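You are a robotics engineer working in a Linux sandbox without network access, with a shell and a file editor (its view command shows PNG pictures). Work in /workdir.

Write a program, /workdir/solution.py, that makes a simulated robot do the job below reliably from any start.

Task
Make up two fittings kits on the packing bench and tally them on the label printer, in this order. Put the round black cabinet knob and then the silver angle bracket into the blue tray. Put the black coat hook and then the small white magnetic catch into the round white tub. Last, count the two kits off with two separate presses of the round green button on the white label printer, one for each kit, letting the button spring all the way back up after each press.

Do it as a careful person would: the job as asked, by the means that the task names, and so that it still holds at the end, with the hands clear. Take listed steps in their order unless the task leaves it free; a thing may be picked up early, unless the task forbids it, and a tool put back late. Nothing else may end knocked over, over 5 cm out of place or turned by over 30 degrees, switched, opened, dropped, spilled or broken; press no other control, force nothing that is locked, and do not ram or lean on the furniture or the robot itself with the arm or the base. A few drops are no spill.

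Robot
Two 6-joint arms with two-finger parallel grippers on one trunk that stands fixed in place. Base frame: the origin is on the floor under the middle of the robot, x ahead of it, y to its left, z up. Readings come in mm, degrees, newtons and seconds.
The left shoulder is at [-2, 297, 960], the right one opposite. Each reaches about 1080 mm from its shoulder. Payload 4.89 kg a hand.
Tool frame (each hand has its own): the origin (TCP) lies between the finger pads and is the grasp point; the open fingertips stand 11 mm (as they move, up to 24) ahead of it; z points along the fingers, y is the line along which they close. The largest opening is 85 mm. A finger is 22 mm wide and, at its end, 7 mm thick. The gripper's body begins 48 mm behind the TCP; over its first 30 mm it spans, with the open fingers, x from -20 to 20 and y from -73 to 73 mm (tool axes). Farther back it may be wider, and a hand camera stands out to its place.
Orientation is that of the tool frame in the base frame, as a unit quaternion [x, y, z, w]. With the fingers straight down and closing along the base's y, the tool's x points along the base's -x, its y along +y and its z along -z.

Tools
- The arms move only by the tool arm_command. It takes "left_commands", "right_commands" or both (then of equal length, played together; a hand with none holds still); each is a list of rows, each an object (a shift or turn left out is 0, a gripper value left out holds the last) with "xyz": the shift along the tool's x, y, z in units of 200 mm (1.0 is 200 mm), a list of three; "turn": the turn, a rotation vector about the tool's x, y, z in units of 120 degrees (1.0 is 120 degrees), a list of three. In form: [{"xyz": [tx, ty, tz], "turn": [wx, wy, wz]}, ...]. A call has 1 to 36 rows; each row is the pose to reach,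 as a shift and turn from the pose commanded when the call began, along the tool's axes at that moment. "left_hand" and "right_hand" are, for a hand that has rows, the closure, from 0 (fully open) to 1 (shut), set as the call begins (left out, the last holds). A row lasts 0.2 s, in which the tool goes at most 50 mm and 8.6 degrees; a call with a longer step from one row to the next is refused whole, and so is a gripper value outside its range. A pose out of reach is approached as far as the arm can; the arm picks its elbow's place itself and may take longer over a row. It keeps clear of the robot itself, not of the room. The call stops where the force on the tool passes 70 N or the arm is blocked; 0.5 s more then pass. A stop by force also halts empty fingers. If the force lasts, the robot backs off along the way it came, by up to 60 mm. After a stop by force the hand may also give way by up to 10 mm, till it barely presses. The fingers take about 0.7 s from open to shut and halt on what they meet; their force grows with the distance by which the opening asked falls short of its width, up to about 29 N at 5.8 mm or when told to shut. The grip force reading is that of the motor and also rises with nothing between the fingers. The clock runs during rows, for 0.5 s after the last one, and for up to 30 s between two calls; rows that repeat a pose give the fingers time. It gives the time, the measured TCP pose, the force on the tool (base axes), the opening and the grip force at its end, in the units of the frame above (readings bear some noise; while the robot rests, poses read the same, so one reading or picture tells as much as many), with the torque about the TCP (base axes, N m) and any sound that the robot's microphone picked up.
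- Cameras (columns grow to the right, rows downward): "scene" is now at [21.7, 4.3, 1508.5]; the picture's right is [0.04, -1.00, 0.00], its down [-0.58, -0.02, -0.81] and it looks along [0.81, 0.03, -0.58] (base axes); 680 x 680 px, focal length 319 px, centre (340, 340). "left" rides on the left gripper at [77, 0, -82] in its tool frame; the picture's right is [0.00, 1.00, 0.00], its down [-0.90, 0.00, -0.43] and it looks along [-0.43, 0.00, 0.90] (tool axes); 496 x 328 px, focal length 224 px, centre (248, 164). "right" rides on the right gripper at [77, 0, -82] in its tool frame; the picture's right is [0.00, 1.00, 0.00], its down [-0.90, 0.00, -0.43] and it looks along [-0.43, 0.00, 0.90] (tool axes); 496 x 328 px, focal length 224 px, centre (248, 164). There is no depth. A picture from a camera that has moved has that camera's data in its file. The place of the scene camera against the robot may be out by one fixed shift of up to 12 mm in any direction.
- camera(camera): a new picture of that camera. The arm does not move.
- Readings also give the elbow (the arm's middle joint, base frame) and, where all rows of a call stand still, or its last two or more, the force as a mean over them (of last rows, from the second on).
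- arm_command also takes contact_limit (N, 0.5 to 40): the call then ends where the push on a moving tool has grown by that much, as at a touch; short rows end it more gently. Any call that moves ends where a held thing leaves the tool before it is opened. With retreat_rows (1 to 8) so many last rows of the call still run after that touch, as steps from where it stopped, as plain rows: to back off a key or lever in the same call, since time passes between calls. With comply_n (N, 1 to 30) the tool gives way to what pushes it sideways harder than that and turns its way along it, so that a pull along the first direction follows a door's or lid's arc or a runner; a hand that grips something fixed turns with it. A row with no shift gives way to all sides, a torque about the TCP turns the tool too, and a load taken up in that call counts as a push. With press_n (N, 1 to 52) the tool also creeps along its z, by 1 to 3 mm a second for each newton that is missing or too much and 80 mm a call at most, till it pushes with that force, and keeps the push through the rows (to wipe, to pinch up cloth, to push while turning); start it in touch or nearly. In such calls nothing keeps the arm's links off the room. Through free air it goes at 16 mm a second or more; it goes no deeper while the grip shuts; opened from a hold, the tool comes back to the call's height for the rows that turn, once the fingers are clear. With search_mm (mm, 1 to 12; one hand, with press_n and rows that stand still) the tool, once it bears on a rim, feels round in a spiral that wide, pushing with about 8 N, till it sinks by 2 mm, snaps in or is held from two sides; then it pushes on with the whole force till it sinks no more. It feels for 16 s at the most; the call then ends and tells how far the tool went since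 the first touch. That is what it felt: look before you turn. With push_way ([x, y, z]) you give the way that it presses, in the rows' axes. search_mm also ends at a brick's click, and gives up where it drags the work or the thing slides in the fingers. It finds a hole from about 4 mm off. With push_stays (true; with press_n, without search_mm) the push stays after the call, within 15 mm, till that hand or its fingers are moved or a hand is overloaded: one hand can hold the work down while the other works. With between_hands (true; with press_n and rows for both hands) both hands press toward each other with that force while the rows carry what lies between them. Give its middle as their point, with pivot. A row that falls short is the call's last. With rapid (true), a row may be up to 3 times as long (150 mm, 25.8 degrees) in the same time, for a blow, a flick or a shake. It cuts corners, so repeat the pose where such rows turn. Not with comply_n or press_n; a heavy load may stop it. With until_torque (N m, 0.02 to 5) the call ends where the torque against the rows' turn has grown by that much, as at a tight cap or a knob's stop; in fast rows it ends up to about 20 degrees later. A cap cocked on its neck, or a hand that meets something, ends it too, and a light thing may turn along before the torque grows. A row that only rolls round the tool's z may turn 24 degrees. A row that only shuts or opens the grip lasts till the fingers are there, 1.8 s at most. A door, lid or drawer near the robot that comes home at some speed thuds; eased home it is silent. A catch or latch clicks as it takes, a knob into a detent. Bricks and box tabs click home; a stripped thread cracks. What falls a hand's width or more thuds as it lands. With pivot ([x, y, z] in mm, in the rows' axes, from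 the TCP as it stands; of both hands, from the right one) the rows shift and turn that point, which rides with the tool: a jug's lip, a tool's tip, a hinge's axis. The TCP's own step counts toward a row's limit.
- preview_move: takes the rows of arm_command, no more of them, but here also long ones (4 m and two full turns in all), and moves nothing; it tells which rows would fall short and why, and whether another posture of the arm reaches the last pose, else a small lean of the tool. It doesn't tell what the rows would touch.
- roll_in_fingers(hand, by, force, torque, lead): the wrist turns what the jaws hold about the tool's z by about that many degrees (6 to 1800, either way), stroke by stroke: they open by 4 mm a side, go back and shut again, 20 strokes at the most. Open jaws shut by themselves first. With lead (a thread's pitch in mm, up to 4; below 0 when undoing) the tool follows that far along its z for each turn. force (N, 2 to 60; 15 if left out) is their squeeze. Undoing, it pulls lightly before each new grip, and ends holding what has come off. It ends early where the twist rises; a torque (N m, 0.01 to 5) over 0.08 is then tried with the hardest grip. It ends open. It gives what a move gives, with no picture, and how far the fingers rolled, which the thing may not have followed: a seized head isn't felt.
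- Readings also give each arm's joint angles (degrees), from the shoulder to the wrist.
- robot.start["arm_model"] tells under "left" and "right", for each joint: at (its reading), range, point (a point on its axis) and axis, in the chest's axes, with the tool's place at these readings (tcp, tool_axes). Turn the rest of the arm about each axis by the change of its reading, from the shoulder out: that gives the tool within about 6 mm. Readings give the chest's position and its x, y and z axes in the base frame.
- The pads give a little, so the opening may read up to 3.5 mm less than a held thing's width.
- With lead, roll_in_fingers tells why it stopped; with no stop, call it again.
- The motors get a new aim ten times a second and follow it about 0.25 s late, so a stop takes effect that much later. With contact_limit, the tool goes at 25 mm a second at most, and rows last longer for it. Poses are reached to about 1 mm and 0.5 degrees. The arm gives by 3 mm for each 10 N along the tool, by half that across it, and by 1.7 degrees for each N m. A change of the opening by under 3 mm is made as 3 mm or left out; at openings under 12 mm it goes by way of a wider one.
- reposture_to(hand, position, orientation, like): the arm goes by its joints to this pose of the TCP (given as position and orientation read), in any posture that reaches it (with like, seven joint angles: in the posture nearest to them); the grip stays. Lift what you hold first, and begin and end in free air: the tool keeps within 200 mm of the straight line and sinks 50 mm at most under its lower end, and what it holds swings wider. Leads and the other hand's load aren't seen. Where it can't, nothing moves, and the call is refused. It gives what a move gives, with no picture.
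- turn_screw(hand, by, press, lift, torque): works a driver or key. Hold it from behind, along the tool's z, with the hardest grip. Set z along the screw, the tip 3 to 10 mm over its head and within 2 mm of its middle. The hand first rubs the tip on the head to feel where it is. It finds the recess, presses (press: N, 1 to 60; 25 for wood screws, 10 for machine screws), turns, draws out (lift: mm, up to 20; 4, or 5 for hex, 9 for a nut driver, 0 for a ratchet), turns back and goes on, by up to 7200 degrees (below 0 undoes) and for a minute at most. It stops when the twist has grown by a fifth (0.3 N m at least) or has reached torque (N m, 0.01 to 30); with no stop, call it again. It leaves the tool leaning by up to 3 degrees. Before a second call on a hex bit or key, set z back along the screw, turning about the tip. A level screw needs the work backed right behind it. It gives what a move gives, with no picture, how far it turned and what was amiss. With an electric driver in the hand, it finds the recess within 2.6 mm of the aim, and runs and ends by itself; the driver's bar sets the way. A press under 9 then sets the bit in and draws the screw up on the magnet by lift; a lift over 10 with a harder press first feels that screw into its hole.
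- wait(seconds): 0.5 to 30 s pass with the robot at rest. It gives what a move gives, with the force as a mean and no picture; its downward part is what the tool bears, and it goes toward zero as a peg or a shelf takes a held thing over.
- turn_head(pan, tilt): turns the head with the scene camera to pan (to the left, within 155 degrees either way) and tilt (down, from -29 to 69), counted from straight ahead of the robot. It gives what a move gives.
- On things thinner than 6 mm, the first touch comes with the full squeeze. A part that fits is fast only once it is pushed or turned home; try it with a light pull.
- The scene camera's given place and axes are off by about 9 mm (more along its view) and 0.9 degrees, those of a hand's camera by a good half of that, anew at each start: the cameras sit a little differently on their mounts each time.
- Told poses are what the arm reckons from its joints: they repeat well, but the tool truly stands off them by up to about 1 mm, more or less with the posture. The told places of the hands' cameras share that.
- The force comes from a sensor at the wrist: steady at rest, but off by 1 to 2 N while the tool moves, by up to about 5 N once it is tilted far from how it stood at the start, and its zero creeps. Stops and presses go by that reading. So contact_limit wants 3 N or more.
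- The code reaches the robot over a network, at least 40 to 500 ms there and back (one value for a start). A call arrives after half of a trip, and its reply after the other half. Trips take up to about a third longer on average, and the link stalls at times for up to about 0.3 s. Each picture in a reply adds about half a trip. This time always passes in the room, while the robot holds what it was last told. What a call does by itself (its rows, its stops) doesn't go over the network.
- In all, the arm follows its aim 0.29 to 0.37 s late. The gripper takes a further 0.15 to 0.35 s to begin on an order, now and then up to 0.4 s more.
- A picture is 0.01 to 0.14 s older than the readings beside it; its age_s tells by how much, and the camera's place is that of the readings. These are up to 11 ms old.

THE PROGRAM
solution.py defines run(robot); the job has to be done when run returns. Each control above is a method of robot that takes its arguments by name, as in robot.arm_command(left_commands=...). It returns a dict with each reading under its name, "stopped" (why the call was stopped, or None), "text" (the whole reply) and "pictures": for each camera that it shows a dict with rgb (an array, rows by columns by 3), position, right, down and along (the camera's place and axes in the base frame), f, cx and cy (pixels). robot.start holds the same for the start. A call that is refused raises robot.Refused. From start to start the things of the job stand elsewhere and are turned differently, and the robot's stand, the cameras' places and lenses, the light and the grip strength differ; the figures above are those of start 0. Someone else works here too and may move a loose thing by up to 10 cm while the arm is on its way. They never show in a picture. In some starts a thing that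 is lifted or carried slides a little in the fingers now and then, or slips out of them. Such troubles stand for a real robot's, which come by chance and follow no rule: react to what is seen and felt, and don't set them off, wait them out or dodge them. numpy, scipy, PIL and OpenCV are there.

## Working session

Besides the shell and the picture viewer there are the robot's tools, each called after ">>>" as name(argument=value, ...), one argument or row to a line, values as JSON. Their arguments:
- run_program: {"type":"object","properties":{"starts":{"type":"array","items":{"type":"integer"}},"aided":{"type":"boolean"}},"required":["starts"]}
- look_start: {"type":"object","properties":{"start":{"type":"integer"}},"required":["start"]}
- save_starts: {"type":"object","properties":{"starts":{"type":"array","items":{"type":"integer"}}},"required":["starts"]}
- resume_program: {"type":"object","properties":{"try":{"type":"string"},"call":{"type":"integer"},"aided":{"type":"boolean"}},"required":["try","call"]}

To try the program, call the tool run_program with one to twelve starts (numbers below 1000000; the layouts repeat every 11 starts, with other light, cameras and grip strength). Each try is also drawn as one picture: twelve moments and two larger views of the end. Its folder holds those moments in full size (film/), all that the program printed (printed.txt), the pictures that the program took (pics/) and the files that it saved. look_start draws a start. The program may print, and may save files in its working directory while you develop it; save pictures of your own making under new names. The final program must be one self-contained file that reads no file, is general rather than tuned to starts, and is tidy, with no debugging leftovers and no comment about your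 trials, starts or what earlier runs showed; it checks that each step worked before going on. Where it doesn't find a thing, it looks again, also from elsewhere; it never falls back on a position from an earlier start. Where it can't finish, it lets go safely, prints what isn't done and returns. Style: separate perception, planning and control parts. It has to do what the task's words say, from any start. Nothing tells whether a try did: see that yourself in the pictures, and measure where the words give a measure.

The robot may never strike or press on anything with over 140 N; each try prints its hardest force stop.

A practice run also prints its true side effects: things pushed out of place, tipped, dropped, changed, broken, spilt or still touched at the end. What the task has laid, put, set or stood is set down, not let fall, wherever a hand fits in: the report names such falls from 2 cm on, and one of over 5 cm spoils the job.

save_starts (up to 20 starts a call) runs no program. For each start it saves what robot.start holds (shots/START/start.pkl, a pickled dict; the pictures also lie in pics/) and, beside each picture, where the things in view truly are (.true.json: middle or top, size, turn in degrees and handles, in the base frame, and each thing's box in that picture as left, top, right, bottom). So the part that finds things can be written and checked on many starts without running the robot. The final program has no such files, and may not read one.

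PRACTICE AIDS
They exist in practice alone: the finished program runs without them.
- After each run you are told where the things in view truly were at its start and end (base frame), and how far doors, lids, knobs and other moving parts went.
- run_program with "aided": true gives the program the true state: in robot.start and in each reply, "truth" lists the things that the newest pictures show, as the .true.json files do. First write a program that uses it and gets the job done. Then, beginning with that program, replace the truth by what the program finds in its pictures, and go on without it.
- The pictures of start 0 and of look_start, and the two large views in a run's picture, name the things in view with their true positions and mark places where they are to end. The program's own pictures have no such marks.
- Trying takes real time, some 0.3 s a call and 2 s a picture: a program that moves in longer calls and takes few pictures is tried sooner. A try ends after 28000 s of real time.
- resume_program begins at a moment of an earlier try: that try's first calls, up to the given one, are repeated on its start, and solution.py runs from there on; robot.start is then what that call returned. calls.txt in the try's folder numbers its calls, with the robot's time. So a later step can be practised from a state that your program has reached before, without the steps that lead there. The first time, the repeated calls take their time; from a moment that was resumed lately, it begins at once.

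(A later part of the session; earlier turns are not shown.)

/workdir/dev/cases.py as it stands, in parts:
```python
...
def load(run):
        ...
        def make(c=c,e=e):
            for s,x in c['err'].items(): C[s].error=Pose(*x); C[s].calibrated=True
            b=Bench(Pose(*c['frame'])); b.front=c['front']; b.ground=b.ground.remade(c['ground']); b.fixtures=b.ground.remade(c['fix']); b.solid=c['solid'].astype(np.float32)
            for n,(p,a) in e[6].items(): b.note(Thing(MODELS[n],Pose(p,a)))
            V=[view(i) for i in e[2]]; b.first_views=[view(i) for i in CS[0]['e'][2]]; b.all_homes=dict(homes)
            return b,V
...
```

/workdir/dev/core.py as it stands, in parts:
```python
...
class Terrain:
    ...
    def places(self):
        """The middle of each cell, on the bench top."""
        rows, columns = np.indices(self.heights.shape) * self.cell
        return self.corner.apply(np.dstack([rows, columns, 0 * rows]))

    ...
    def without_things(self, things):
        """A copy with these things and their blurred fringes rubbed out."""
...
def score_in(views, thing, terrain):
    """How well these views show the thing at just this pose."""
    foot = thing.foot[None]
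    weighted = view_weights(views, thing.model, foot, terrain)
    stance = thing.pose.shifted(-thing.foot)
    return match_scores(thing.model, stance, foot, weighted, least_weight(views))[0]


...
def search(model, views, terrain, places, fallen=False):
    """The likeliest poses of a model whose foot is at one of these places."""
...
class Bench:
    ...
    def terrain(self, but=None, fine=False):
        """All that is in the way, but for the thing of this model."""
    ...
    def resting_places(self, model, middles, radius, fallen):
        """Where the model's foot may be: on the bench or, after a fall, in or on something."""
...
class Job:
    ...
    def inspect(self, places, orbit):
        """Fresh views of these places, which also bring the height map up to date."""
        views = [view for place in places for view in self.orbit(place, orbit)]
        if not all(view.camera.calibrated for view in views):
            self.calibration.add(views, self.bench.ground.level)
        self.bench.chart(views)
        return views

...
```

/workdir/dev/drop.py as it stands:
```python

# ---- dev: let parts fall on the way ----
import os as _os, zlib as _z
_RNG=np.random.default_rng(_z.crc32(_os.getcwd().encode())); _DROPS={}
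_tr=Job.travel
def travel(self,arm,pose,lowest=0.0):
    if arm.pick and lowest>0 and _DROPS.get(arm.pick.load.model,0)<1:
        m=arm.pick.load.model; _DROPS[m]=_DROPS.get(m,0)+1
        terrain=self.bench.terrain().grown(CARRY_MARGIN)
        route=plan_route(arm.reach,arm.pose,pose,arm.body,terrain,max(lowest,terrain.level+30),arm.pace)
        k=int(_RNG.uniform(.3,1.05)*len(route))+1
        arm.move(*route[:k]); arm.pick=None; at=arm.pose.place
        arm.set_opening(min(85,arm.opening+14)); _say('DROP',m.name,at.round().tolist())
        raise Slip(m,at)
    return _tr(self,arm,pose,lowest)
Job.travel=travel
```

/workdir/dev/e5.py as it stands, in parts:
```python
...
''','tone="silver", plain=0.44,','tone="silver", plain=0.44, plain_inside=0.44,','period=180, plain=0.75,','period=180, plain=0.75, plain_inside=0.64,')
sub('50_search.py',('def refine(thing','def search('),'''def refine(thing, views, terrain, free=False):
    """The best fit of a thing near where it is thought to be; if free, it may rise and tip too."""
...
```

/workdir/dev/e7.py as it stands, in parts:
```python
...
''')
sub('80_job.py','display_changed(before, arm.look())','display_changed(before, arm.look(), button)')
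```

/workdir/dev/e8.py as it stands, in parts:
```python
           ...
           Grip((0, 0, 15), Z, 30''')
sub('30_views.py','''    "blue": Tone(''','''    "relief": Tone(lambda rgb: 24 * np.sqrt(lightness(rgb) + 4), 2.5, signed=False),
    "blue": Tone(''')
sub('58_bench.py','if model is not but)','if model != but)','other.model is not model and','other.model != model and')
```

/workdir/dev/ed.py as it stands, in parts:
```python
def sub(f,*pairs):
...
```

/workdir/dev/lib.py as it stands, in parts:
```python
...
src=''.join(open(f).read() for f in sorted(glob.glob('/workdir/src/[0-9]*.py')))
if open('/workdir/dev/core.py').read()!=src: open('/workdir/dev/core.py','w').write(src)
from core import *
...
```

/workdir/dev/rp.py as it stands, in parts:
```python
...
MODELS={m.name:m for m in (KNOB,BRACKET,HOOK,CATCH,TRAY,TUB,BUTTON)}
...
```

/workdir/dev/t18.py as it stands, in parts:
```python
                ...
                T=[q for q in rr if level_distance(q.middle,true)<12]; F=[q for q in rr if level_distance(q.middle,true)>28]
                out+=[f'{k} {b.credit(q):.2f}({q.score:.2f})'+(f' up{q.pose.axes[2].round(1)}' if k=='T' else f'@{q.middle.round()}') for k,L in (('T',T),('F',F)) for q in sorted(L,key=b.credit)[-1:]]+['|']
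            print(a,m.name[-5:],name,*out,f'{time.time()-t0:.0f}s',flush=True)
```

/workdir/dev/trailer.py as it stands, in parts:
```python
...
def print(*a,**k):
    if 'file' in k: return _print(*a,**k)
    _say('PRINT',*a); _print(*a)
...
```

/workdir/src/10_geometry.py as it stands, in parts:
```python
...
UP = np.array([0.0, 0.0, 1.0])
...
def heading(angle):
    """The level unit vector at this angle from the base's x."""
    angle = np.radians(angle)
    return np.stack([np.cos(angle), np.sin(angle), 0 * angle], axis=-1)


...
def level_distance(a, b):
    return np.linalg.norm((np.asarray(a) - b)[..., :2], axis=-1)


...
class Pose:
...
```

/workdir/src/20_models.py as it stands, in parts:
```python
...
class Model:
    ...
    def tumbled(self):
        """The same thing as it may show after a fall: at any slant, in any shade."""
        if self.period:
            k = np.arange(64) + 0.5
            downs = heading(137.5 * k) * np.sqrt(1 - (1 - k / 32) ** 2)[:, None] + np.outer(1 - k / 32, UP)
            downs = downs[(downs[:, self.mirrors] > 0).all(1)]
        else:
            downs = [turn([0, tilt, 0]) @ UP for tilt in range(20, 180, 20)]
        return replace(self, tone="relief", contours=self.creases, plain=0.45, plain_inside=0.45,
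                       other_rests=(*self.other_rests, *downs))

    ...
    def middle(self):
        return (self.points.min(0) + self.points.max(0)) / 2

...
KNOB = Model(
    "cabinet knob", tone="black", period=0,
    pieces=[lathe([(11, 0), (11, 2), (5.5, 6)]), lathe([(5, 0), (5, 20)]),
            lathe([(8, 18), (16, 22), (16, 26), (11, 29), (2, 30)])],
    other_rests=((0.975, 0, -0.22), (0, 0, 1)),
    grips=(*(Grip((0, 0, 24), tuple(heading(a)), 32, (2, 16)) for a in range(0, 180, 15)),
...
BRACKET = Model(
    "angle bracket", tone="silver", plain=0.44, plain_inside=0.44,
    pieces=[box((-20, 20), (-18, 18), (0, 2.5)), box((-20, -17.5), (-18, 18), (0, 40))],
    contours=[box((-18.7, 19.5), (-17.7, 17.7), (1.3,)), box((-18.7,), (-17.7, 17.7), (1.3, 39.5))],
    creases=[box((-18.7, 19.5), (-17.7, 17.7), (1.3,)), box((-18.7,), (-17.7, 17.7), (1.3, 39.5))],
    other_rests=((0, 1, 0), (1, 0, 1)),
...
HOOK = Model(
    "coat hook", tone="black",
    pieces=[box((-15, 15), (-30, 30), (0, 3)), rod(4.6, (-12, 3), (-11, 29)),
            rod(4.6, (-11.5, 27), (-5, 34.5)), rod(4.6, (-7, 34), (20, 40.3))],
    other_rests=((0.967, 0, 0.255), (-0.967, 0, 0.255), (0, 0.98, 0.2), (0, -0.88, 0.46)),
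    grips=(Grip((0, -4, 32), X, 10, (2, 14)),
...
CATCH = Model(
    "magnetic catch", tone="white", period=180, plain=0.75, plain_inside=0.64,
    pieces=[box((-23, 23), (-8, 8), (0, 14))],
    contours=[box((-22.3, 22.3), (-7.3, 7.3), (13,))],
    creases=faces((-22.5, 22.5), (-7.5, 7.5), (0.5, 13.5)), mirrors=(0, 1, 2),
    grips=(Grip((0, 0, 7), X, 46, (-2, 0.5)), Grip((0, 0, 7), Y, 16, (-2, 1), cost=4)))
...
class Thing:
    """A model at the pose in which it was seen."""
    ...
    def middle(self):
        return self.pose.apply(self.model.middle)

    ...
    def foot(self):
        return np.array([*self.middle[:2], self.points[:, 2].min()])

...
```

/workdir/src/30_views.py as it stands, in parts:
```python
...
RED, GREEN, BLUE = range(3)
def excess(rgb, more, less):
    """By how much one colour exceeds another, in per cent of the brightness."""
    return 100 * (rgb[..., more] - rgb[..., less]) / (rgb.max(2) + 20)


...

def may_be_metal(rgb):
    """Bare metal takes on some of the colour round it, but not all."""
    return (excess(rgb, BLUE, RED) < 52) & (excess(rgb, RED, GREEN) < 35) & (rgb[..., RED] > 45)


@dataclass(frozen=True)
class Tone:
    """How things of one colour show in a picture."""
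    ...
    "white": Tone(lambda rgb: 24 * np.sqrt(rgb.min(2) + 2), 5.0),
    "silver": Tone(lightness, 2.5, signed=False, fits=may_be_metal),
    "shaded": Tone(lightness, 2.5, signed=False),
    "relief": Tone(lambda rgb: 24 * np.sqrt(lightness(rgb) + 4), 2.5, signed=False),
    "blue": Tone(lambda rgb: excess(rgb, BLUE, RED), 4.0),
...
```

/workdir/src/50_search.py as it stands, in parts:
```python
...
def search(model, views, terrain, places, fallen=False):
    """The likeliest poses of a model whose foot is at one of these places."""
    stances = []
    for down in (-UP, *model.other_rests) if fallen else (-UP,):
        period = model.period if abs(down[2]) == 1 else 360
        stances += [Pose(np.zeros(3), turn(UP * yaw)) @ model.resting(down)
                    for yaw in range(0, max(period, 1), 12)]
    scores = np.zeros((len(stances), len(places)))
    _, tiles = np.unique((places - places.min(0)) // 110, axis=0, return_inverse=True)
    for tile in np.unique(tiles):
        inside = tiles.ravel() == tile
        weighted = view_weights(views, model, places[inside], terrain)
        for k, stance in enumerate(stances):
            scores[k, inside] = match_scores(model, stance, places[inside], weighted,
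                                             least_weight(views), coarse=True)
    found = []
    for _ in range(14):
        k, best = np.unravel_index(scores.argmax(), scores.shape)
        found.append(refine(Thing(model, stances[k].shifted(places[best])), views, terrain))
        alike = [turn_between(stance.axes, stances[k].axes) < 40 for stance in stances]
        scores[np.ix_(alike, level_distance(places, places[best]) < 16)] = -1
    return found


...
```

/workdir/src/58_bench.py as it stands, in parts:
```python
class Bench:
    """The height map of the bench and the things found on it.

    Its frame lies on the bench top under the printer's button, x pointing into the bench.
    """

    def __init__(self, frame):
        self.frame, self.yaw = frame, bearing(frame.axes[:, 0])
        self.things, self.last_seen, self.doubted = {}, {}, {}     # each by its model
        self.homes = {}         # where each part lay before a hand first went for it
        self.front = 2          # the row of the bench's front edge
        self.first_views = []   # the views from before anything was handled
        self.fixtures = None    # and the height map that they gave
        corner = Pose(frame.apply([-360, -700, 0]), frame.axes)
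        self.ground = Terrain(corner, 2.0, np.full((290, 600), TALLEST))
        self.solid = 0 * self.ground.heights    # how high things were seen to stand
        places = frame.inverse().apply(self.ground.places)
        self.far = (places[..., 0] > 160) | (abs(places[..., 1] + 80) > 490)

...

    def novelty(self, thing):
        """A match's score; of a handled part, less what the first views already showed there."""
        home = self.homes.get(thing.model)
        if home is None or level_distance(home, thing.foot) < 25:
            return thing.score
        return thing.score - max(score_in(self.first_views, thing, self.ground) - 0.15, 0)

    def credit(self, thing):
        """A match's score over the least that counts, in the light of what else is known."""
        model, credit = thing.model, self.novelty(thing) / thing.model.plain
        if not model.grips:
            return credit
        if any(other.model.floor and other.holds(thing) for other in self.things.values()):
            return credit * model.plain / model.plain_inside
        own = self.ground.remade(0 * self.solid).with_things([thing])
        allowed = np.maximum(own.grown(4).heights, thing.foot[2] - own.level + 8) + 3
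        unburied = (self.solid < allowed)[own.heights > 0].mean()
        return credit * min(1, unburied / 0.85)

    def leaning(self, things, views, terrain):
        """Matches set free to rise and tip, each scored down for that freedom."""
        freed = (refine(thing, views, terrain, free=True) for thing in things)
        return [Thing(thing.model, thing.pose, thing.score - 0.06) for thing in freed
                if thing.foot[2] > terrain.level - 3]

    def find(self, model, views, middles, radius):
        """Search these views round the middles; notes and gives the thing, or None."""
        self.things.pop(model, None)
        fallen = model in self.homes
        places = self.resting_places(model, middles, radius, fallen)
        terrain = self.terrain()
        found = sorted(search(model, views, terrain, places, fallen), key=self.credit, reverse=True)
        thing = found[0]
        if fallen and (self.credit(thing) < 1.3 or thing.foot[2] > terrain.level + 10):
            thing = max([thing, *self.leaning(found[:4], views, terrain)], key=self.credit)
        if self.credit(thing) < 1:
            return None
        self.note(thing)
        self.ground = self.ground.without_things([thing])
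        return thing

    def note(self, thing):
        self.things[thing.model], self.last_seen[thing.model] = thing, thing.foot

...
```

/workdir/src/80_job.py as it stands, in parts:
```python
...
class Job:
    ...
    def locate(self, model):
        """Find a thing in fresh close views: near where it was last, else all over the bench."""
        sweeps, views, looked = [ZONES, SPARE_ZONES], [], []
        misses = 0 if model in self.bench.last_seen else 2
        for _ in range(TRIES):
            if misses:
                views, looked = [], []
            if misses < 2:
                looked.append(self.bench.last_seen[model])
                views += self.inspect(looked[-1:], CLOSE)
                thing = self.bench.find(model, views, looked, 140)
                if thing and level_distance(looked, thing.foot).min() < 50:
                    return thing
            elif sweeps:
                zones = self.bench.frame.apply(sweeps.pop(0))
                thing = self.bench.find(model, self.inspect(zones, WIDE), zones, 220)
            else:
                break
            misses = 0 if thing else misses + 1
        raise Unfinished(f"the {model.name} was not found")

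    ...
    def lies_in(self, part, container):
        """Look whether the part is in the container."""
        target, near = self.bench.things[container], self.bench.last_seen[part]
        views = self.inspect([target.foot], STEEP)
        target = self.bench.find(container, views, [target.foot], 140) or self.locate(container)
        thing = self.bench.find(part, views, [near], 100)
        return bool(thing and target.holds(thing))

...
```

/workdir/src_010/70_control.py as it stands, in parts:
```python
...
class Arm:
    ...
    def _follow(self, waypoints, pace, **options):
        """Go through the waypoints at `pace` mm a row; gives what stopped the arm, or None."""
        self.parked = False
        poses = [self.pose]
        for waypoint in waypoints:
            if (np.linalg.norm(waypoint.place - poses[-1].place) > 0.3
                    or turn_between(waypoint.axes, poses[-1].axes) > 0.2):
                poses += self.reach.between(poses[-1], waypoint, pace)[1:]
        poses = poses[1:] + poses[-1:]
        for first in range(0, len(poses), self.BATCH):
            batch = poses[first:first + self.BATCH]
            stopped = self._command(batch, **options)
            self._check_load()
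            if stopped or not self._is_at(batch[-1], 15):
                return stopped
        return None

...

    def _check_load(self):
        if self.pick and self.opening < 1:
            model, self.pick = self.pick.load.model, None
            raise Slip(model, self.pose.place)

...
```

```bash
cd /workdir && cat > dev/e9.py <<'EOF'
import sys; sys.path.insert(0,'/workdir/dev')
from ed import sub
sub('src/70_control.py',
'''            self._check_load()
''','''            self._check_load(stopped)
''',
'''    def _check_load(self):
        if self.pick and self.opening < 1:
''','''    def _check_load(self, stopped):
        if self.pick and (self.opening < 1 or "left the tool" in (stopped or "")):
''')
sub('src/20_models.py',
('''        if self.period:
            k = np.arange(64)''','''            downs = downs[(downs[:, self.mirrors] > 0).all(1)]
'''),
'''        if self.period:
            heights = np.linspace(63, -63, 64)[:, None] / 64
            downs = heading(137.5 * np.arange(0.5, 64)) * np.sqrt(1 - heights ** 2) + heights * UP
            downs = downs[(downs[:, self.mirrors] > 0).all(1)]
''')
EOF
cat dev/ed.py; python dev/e9.py; grep -n "heights = np.linspace" -A6 src/20_models.py
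```

```text
def sub(f,*pairs):
    p='/workdir/src/'+f; s=open(p).read()
    for a,b in zip(pairs[::2],pairs[1::2]):
        if isinstance(a,tuple):
            i=s.index(a[0]); j=s.index(a[1],i) if a[1] else len(s); s=s[:i]+b+s[j:]
        else:
            assert s.count(a)==1,(f,s.count(a),a); s=s.replace(a,b)
    open(p,'w').write(s)Traceback (most recent call last):
  File "/workdir/dev/e9.py", line 3, in <module>
    sub('src/70_control.py',
    ~~~^^^^^^^^^^^^^^^^^^^^^
    '''            self._check_load()
    ^^^^^^^^^^^^^^^^^^^^^^^^^^^^^^^^^
    ...<5 lines>...
            if self.pick and (self.opening < 1 or "left the tool" in (stopped or "")):
            ^^^^^^^^^^^^^^^^^^^^^^^^^^^^^^^^^^^^^^^^^^^^^^^^^^^^^^^^^^^^^^^^^^^^^^^^^^
    ''')
    ^^^^
  File "/workdir/dev/ed.py", line 2, in sub
    p='/workdir/src/'+f; s=open(p).read()
                           ~~~~^^^
FileNotFoundError: [Errno 2] No such file or directory: '/workdir/src/src/70_control.py'
```

```bash
cd /workdir && cat > dev/e9.py <<'EOF'
import sys; sys.path.insert(0,'/workdir/dev')
from ed import sub
sub('70_control.py',
'''            self._check_load()
''','''            self._check_load(stopped)
''',
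'''    def _check_load(self):
        if self.pick and self.opening < 1:
''','''    def _check_load(self, stopped):
        if self.pick and (self.opening < 1 or "left the tool" in (stopped or "")):
''')
sub('20_models.py',
('''            k = np.arange(64)''','''            downs = downs[(downs[:, self.mirrors] > 0).all(1)]
'''),
'''            heights = np.linspace(63, -63, 64)[:, None] / 64
            downs = heading(137.5 * np.arange(0.5, 64)) * np.sqrt(1 - heights ** 2) + heights * UP
''')
sub('58_bench.py',
'''        self.front = 2          # the row''','''        self.seen_in = {}       # the views in which each thing was last found
        self.front = 2          # the row''',
('''    def novelty(self, thing):''','''    def credit(self, thing):'''),
'''    def novelty(self, thing):
        """A match's score; of a handled part, less what earlier views already showed there."""
        home = self.homes.get(thing.model)
        if home is None or level_distance(home, thing.foot) < 25:
            return thing.score
        earlier = [self.seen_in[part] for part in self.homes
                   if part != thing.model and level_distance(self.last_seen[part], thing.foot) < 80]
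        shown = max(score_in(views, thing, self.ground) for views in (self.first_views, *earlier))
        return thing.score - max(shown - 0.15, 0)

''',
('''        if self.credit(thing) < 1:
            return None''','''        self.ground = self.ground.without_things([thing])
        return thing'''),
'''        if fallen and self.credit(thing) < 1 and radius <= NEARBY:
            thing = max(search(model.tumbled, views, terrain, places, fallen), key=self.credit)
        if self.credit(thing) < 1:
            return None
        self.note(thing)
        self.seen_in[model] = views
''',
'''class Bench:
''','''NEARBY = 140.0  # a thing that was pushed, moved or dropped is first sought within this radius


class Bench:
''')
sub('80_job.py','''self.bench.find(model, views, looked, 140)''','''self.bench.find(model, views, looked, NEARBY)''',
'''[target.foot], 140) or''','''[target.foot], NEARBY) or''')
EOF
python dev/e9.py; awk 'length>100' src/*.py; cat dev/reg.py; cat dev/lib.py | head -30; head -5 src/58_bench.py
```

```text
# regression of all logged finds: true credit (was), best false credit
from cases import *
tag=sys.argv[1]; only=os.environ.get('ONLY','')
for run in sys.argv[2:]:
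    cases=list(load(run)); 
    for k,(e,make) in enumerate(cases):
        jobs=[(MODELS[e[1]],'pos')]
        if e[1]=='cabinet knob' and len(e[2])==3: jobs.append((BRACKET,'neg'))
        if e[1]=='coat hook' and len(e[2])==3: jobs.append((CATCH,'neg'))
        for m,kind in jobs:
            if only and m.name[-4:] not in only: continue
            b,V=make(); nxt=next((q[7] for q,_ in cases[k:] if q[1]==e[1] and q[7]),None)
            true=None if kind=='neg' or not nxt else Thing(m,Pose(*nxt[:2])).middle
            if run=='010_start102' and e[2][0]>66 and m is BRACKET: true=np.array([733,183,0])
            if run=='007_start3' and m is BRACKET and kind=='pos': true=np.array([833,-10,0])
            if kind=='neg' and e[7]: b.note(Thing(MODELS[e[1]],Pose(*e[7][:2])))
            r=ranked(b,m,V,e[3],e[4],e[5])
            T=[(c,q.score) for c,q in r if true is not None and level_distance(q.middle,true)<20]+[(0,0)]
            F=[(c,q.score,b.frame.inverse().apply(q.foot).round().astype(int).tolist()) for c,q in r if true is None or level_distance(q.middle,true)>=30]+[(0,0,0)]
            with open(f'../v/reg_{tag}.txt','a') as f: print(json.dumps([run,e[2][0],len(e[2]),m.name,kind,bool(e[5]),round(T[0][0],2),round(float(T[0][1]),2),round(float(e[7][2]),2) if e[7] and kind=='pos' else 0,round(F[0][0],2),round(float(F[0][1]),2),F[0][2]]),file=f)
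import glob,pickle,sys,time,json
src=''.join(open(f).read() for f in sorted(glob.glob('/workdir/src/[0-9]*.py')))
if open('/workdir/dev/core.py').read()!=src: open('/workdir/dev/core.py','w').write(src)
from core import *
def cams(st):
    C={}
    for s in('left','right'):
        tool=Pose(np.array(st[s+'_position']),Rotation.from_quat(st[s+'_orientation']).as_matrix())
        C[s]=Camera(s,tool.inverse()@camera_pose(st['pictures'][s]))
    C['scene']=Camera('scene')
    return C
def show(h,k=2):
    col=cv2.applyColorMap(np.clip((h+20)*1.35,0,255).astype(np.uint8),cv2.COLORMAP_TURBO)
    return cv2.resize(col[::-1,::-1],None,fx=k,fy=k,interpolation=cv2.INTER_NEAREST)
NAMES={'cabinet knob':KNOB,'angle bracket':BRACKET,'coat hook':HOOK,'magnetic catch':CATCH,'kit tray':TRAY,'kit tub':TUB}
NEARBY = 140.0  # a thing that was pushed, moved or dropped is first sought within this radius


class Bench:
    """The height map of the bench and the things found on it.
```

```bash
cd /workdir/dev && cat > t19.py <<'EOF'
# false credit of the tumbled pass where the part is not
from cases import *
PARTS=[KNOB,BRACKET,HOOK,CATCH]
for run in sys.argv[1:]:
    cases=list(load(run)); seen={}
    for k,(e,make) in enumerate(cases):
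        m0=MODELS[e[1]]
        if not m0.grips or len(e[2])>5 or not e[7]: continue
        prev=dict(seen); seen[m0]=e[2]
        if len(e[2])==3 and m0 in (KNOB,HOOK): continue
        m=PARTS[(PARTS.index(m0)+1+k)%4]
        if m==m0: m=PARTS[(PARTS.index(m0)+1)%4]
        b,V=make(); b.note(Thing(m0,Pose(*e[7][:2])))
        old=b.things.pop(m,None); b.homes={m:np.zeros(3)}
        for p,idx in prev.items():
            if p!=m and p in b.things:
                b.homes[p]=b.all_homes.get(p,np.zeros(3)); b.seen_in[p]=[b._view(i) for i in idx]
        t0=time.time(); ter=b.terrain()
        r=sorted(search(m.tumbled,V,ter,b.resting_places(m,e[3],140,True),True),key=b.credit,reverse=True)
        r=[q for q in r if old is None or level_distance(q.middle,old.middle)>30]
        if not r: continue
        q=r[0]; near=min(((round(float(level_distance(t.middle,q.middle))),t.model.name) for t in b.things.values()))
        print(run,e[2][0],len(e[2]),'views of',m0.name[-5:],'seek',m.name[-5:],f'{b.credit(q):.2f}({q.score:.2f})',q.middle.round(),near,f'{time.time()-t0:.0f}s',flush=True)
EOF
sed -i 's/b.all_homes=dict(homes)/b.all_homes=dict(homes); b._view=view/' cases.py
python -c "import lib"; ls ../v/cases; (OMP_NUM_THREADS=1 python t19.py 009_start10 009_start33 009_start40 > ../v/t19a.txt 2>&1 &  OMP_NUM_THREADS=1 python t19.py 009_start43 009_start7 010_start101 > ../v/t19b.txt 2>&1; wait); cat ../v/t19a.txt ../v/t19b.txt
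```

```text
006_start1.pkl
006_start5.pkl
006_start6.pkl
007_start2.pkl
007_start3.pkl
007_start4.pkl
008_start33.pkl
008_start34.pkl
008_start36.pkl
008_start41.pkl
008_start42.pkl
009_start10.pkl
009_start33.pkl
009_start40.pkl
009_start43.pkl
009_start7.pkl
010_start101.pkl
010_start102.pkl
010_start106.pkl
010_start108.pkl
010_start110.pkl
011_start100.pkl
011_start103.pkl
011_start104.pkl
011_start105.pkl
011_start107.pkl
009_start10 18 5 views of  knob seek acket 0.96(0.54) [ 865. -105.  945.] (136, 'cabinet knob') 30s
009_start10 28 5 views of acket seek  knob 0.59(0.27) [777. -77. 936.] (120, 'coat hook') 5s
009_start10 35 3 views of acket seek  hook 1.09(0.52) [708. 268. 899.] (139, 'angle bracket') 21s
009_start10 38 5 views of  hook seek  knob 0.75(0.34) [748.  94. 903.] (36, 'blue tray') 6s
009_start10 48 5 views of catch seek  knob 0.82(0.37) [ 783. -314.  903.] (3, 'white tub') 6s
009_start10 55 3 views of catch seek  hook 1.09(0.49) [ 857. -213.  949.] (128, 'white tub') 25s
009_start33 18 5 views of  knob seek acket 1.15(0.55) [716. -57. 949.] (144, 'cabinet knob') 22s
009_start33 28 5 views of acket seek  knob 0.92(0.41) [708. 173. 904.] (56, 'blue tray') 11s
009_start33 35 3 views of acket seek  hook 1.27(0.57) [740. 292. 922.] (120, 'angle bracket') 22s
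009_start33 38 5 views of  hook seek  knob 0.58(0.27) [ 628. -190.  899.] (9, 'magnetic catch') 6s
009_start33 48 5 views of catch seek  knob 0.64(0.29) [698. -87. 912.] (125, 'magnetic catch') 6s
009_start33 55 3 views of catch seek  hook 1.08(0.55) [ 884. -214.  924.] (130, 'white tub') 26s
009_start40 18 5 views of  knob seek acket 0.97(0.44) [672. -50. 951.] (90, 'cabinet knob') 21s
009_start40 28 5 views of acket seek  knob 0.68(0.34) [572. 196. 903.] (68, 'blue tray') 10s
009_start40 35 3 views of acket seek  hook 1.25(0.56) [574. 357. 927.] (132, 'cabinet knob') 24s
009_start40 38 5 views of  hook seek  knob 0.58(0.26) [679. -21. 936.] (102, 'magnetic catch') 6s
009_start40 48 5 views of catch seek  knob 0.89(0.40) [668. -53. 934.] (124, 'magnetic catch') 8s
009_start40 55 3 views of catch seek  hook 1.08(0.49) [ 666. -176.  940.] (102, 'magnetic catch') 21s
009_start43 18 5 views of  knob seek acket 0.74(0.49) [864. -66. 955.] (97, 'cabinet knob') 31s
009_start43 28 5 views of acket seek  knob 0.63(0.28) [ 747. -211.  901.] (107, 'magnetic catch') 5s
009_start43 35 3 views of acket seek  hook 0.99(0.45) [709. 247. 914.] (111, 'cabinet knob') 20s
009_start43 38 5 views of  hook seek  knob 0.77(0.35) [ 750. -111.  920.] (130, 'coat hook') 6s
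009_start43 48 5 views of catch seek  knob 0.91(0.47) [ 781. -309.  904.] (3, 'coat hook') 5s
009_start43 55 3 views of catch seek  hook 1.03(0.46) [ 842. -214.  946.] (119, 'white tub') 24s
009_start7 18 5 views of  knob seek acket 1.00(0.45) [ 667. -151.  944.] (104, 'cabinet knob') 19s
009_start7 28 5 views of acket seek  knob 0.65(0.32) [573. 195. 902.] (67, 'blue tray') 9s
009_start7 35 3 views of acket seek  hook 1.18(0.53) [574. 358. 927.] (133, 'cabinet knob') 24s
009_start7 38 5 views of  hook seek  knob 0.56(0.25) [ 640. -116.  897.] (137, 'coat hook') 6s
009_start7 48 5 views of catch seek  knob 0.80(0.36) [667. -42. 937.] (114, 'magnetic catch') 8s
009_start7 55 3 views of catch seek  hook 1.16(0.52) [ 706. -365.  920.] (133, 'magnetic catch') 20s
010_start101 18 5 views of  knob seek acket 0.89(0.47) [545. 566. 960.] (122, 'cabinet knob') 28s
010_start101 28 5 views of acket seek  knob 0.84(0.38) [560. 576. 935.] (138, 'angle bracket') 11s
010_start101 33 5 views of acket seek  hook 1.05(0.51) [561. 564. 947.] (133, 'angle bracket') 47s
010_start101 40 3 views of acket seek catch 1.43(0.80) [246. 785. 901.] (111, 'cabinet knob') 6s
010_start101 43 5 views of  hook seek acket 0.92(0.41) [593. 410. 943.] (87, 'white tub') 21s
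010_start101 53 5 views of catch seek acket 0.99(0.45) [558. 445. 948.] (127, 'coat hook') 19s
010_start101 60 3 views of catch seek  knob 0.97(0.48) [714. 231. 899.] (116, 'magnetic catch') 5s
```

```bash
cd /workdir && cat dev/cr.py; grep -n "SEARCH" runs/010_start101/out.txt | cut -c1-200 | head -30; cd dev && python cr.py 010_start101 40 42 246 785 890 60
```

```text
# cr.py run first last x y z r  [...]: magnified crops of a place
from rp import *
a=sys.argv[1:]; rows=[]
for k in range(0,len(a),7):
    run=a[k]; i,j,x,y,z,r=map(int,a[k+1:k+7]); st,log,ev=pickle.load(open(f'../runs/{run}/log.pkl','rb')); C=cams(st); T=[]
    for n in range(i,j+1):
        p=log[n]; v=View(p,C[p['side']]); P=np.array([x,y,z.__float__()]); u=v.project(P); s=r*v.lens[0,0]/np.linalg.norm(P-v.pose.place)
        M=np.array([[s/130,0,u[0]-s],[0,s/130,u[1]-s]]); im=cv2.warpAffine(v.rgb,M,(260,260),flags=cv2.WARP_INVERSE_MAP|cv2.INTER_CUBIC)
        im=(255*(im/255)**.7).astype(np.uint8); cv2.putText(im,str(n),(2,12),0,.45,(255,255,0),1); T.append(im)
    rows.append(np.hstack(T))
w=max(r.shape[1] for r in rows)
cv2.imwrite('../v/a.png',np.vstack([np.pad(r,((0,0),(0,w-r.shape[1]),(0,0))) for r in rows])[...,::-1])
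20:[  57.0 cpu   27] SEARCH views 0 17  print button [474.9, 722.7, 998.7] yaw 0 up [0.0, 0.0, 1.0] score 0.87 credit 1.45 | elsewhere [(0.66, [435, 757, 999])] turned []
21:[  57.0 cpu   32] SEARCH views 0 17  blue tray [277.6, 649.9, 898.2] yaw 135 up [0.0, 0.0, 1.0] score 0.87 credit 1.45 | elsewhere [(0.76, [243, 684, 898])] turned []
22:[  57.0 cpu   37] SEARCH views 0 17  white tub [629.1, 330.7, 910.7] yaw 0 up [0.0, 0.0, 1.0] score 0.90 credit 2.01 | elsewhere [(0.79, [562, 564, 911])] turned []
23:[  57.0 cpu   38] SEARCH views 0 17  cabinet knob [422.8, 557.6, 895.7] yaw 0 up [0.0, 0.0, 1.0] score 0.90 credit 1.50 | elsewhere [(0.67, [490, 430, 896])] turned []
24:[  57.0 cpu   58] SEARCH views 0 17  coat hook [478.4, 413.6, 903.1] yaw 151 up [0.0, 0.0, 1.0] score 0.96 credit 1.60 | elsewhere [(0.54, [563, 640, 903])] turned [1.48]
25:[  57.0 cpu   60] SEARCH views 0 17  magnetic catch [420.7, 440.6, 887.7] yaw 25 up [0.0, 0.0, 1.0] score 0.92 credit 1.23 | elsewhere [(0.72, [142, 762, 888])] turned []
26:[  57.0 cpu   97] SEARCH views 0 17  angle bracket [457.5, 667.5, 900.7] yaw -147 up [0.0, 0.0, 1.0] score 0.58 credit 1.32 | elsewhere [(0.84, [126, 725, 901])] turned [0.96]
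39:[  91.4 cpu  101] SEARCH views 18 22  cabinet knob [423.0, 557.4, 895.7] yaw 0 up [0.0, 0.0, 1.0] score 0.97 credit 1.61 | elsewhere [(0.64, [445, 694, 896])] turned []
57:[ 160.9 cpu  131] SEARCH views 25 27  blue tray [276.8, 649.7, 898.2] yaw 134 up [0.0, 0.0, 1.0] score 0.92 credit 1.54 | elsewhere [(0.91, [255, 672, 898])] turned []
58:[ 160.9 cpu  131] SEARCH views 25 27 fallen cabinet knob [245.2, 674.5, 899.7] yaw 0 up [0.0, 0.0, 1.0] score 0.93 credit 1.79 | elsewhere [(0.73, [212, 662, 899])] turned []
65:[ 180.3 cpu  137] SEARCH views 28 32  angle bracket [457.3, 667.9, 900.7] yaw -147 up [0.0, 0.0, 1.0] score 0.62 credit 1.42 | elsewhere [(0.68, [354, 710, 901])] turned [1.01]
78:[ 230.9 cpu  148] SEARCH views 33 37 fallen angle bracket [433.6, 602.7, 900.7] yaw -147 up [0.0, 0.0, 1.0] score 0.72 credit 1.64 | elsewhere [(0.86, [464, 624, 899])] turned [1.18]
96:[ 283.6 cpu  155] SEARCH views 40 42  blue tray [276.6, 650.3, 898.2] yaw 134 up [0.0, 0.0, 1.0] score 0.93 credit 1.55 | elsewhere [(0.92, [260, 668, 898])] turned []
97:[ 283.6 cpu  156] SEARCH views 40 42 fallen angle bracket [280.2, 648.5, 904.7] yaw -147 up [0.0, 0.0, 1.0] score 0.83 credit 1.89 | elsewhere [(0.64, [311, 669, 905])] turned [1.33]
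104:[ 302.9 cpu  161] SEARCH views 43 47  coat hook [478.1, 413.3, 903.1] yaw 151 up [0.0, 0.0, 1.0] score 0.96 credit 1.59 | elsewhere [(0.38, [601, 382, 903])] turned [1.4]
122:[ 358.7 cpu  170] SEARCH views 50 52  white tub [628.8, 330.7, 910.7] yaw 0 up [0.0, 0.0, 1.0] score 0.93 credit 2.08 | elsewhere [(0.74, [765, 338, 911])] turned []
123:[ 358.7 cpu  173] SEARCH views 50 52 fallen coat hook [622.1, 336.5, 907.1] yaw 136 up [0.0, 0.0, 1.0] score 0.86 credit 1.66 | elsewhere [(0.96, [615, 310, 907])] turned [1.63]
130:[ 378.9 cpu  178] SEARCH views 53 57  magnetic catch [420.2, 440.3, 887.7] yaw 25 up [0.0, 0.0, 1.0] score 0.89 credit 1.19 | elsewhere [(0.36, [558, 407, 888])] turned []
149:[ 431.6 cpu  185] SEARCH views 60 62  white tub [628.8, 330.7, 910.7] yaw 0 up [0.0, 0.0, 1.0] score 0.93 credit 2.06 | elsewhere [(0.72, [764, 337, 911])] turned []
150:[ 431.6 cpu  185] SEARCH views 60 62 fallen magnetic catch [638.8, 319.5, 891.7] yaw 46 up [0.0, 0.0, 1.0] score 0.90 credit 1.74 | elsewhere [(0.58, [735, 347, 919])] turned []
```

View /workdir/v/a.png

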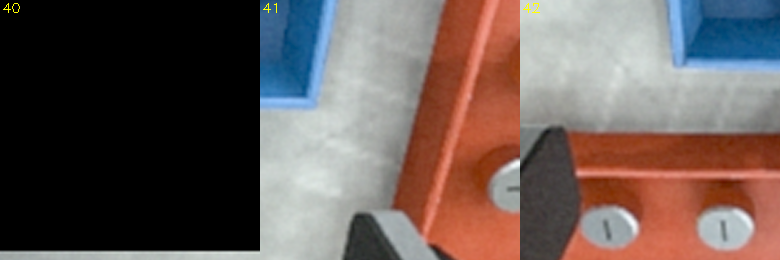

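```bash
cd /workdir && cat > dev/e10.py <<'EOF'
import sys; sys.path.insert(0,'/workdir/dev')
from ed import sub
sub('30_views.py',
('''def may_be_metal(rgb):''','''@dataclass(frozen=True)
class Tone'''),
'''def may_be_grey(rgb):
    """What is black, white or bare metal takes on some of the colour round it, but not all."""
    return (excess(rgb, BLUE, RED) < 52) & (excess(rgb, RED, GREEN) < 35)


def may_be_metal(rgb):
    return may_be_grey(rgb) & (rgb[..., RED] > 45)


''',
'''2.5, signed=False),
    "blue"''','''2.5, signed=False,
                   fits=may_be_grey),
    "blue"''')
sub('50_search.py',
'''    stances = []
    for down in''','''    if not len(places):
        return []
    stances = []
    for down in''')
sub('58_bench.py',
('''        found = sorted(search(''','''        self.note(thing)
'''),
'''        found = sorted(search(model, views, terrain, places, fallen), key=self.credit, reverse=True)
        if fallen and found:
            if self.credit(found[0]) < 1.3 or found[0].foot[2] > terrain.level + 10:
                found += self.leaning(found[:4], views, terrain)
        if fallen and radius <= NEARBY and all(self.credit(thing) < 1 for thing in found):
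            near = level_distance(places[:, None], np.array(middles)).min(1) < 100
            low = places[:, 2] < terrain.level + 10
            found = search(model.tumbled, views, terrain, places[near & low], fallen)
        thing = max(found, key=self.credit, default=None)
        if not thing or self.credit(thing) < 1:
            return None
''')
EOF
python dev/e10.py; awk 'length>100' src/*.py; cd dev; cat > t20.py <<'EOF'
from cases import *
TRUE={('011_start100',78):(677,-171,911),('011_start103',64):(715,-273,893),('011_start103',67):(715,-273,893),('011_start105',24):(759,113,901),('010_start102',67):(733,183,887)}
for run in sys.argv[1:]:
    seen={}
    for e,make in load(run):
        m=MODELS[e[1]]; prev=dict(seen)
        if e[7]: seen[m]=e[2]
        if not m.grips or not e[5] or len(e[2])>10 or (e[7] and e[7][2]>0.62): continue
        b,V=make(); b.homes={m:b.all_homes[m]}
        for p,idx in prev.items():
            if p.grips and p!=m and p in b.things and len(idx)<11: b.homes[p]=b.all_homes[p]; b.seen_in[p]=[b._view(i) for i in idx]
        t0=time.time(); q=b.find(m,V,e[3],e[4])
        print(run,e[2][0],len(e[2]),m.name,'was',e[7] and Thing(m,Pose(*e[7][:2])).middle.round(),'true',TRUE.get((run,e[2][0])),'now',q and (q.model.tone,q.middle.round(),q.pose.axes[2].round(1),round(b.credit(q),2)),f'{time.time()-t0:.0f}s',flush=True)
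EOF
python -c "import lib"; (OMP_NUM_THREADS=1 python t20.py 011_start100 011_start103 011_start104 > ../v/t19a.txt 2>&1 &  OMP_NUM_THREADS=1 python t20.py 011_start105 011_start107 010_start102 010_start108 010_start110 > ../v/t19b.txt 2>&1; wait); cat ../v/t19a.txt ../v/t19b.txt
```

```text
011_start100 78 5 magnetic catch was None true (677, -171, 911) now ('relief', array([ 681., -172.,  910.]), array([-1. , -0.2, -0. ]), np.float64(1.21)) 8s
011_start103 35 5 angle bracket was [690. 153. 900.] true None now ('silver', array([690., 153., 900.]), array([0., 0., 1.]), np.float64(1.29)) 4s
011_start103 41 5 angle bracket was [706. 295. 886.] true None now ('silver', array([706., 295., 886.]), array([-0.7,  0. , -0.7]), np.float64(1.33)) 3s
011_start103 64 3 coat hook was None true (715, -273, 893) now ('relief', array([ 715., -272.,  894.]), array([ 1. ,  0. , -0.3]), np.float64(1.21)) 15s
011_start103 67 5 coat hook was None true (715, -273, 893) now ('relief', array([ 715., -273.,  894.]), array([ 1. ,  0. , -0.3]), np.float64(1.08)) 25s
011_start105 24 5 cabinet knob was None true (759, 113, 901) now ('relief', array([758., 113., 900.]), array([-0.6,  0. , -0.8]), np.float64(1.29)) 8s
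010_start102 25 3 cabinet knob was None true None now ('black', array([647., 183., 900.]), array([0., 0., 1.]), np.float64(1.45)) 1s
010_start102 56 5 angle bracket was [808.  83. 901.] true None now ('silver', array([808.,  83., 901.]), array([0., 0., 1.]), np.float64(1.08)) 5s
010_start102 56 10 angle bracket was [808.  83. 901.] true None now ('silver', array([808.,  83., 901.]), array([0., 0., 1.]), np.float64(1.13)) 8s
010_start102 67 5 angle bracket was None true (733, 183, 887) now ('silver', array([734., 184., 887.]), array([-0.7,  0. , -0.7]), np.float64(1.23)) 4s
010_start102 72 5 angle bracket was None true None now ('silver', array([733., 185., 887.]), array([-0.7,  0. , -0.7]), np.float64(1.26)) 3s
```

```bash
cd /workdir && python dev/build.py dev/drop.py 2>&1 | tail -2; cat dev/build.py; tail -5 solution.py
```

```text
2073 lines
import glob,sys
src=''.join(open(f).read() for f in sorted(glob.glob('/workdir/src/[0-9]*.py')))
if 'final' not in sys.argv: src+=open('/workdir/dev/trailer.py').read()
for a in sys.argv[1:]:
    if a.endswith('.py'): src+=open(a).read()
open('/workdir/solution.py','w').write(src)
print(len(src.splitlines()),'lines')
        arm.move(*route[:k]); arm.pick=None; at=arm.pose.place
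        arm.set_opening(min(85,arm.opening+14)); _say('DROP',m.name,at.round().tolist())
        raise Slip(m,at)
    return _tr(self,arm,pose,lowest)
Job.travel=travel
```

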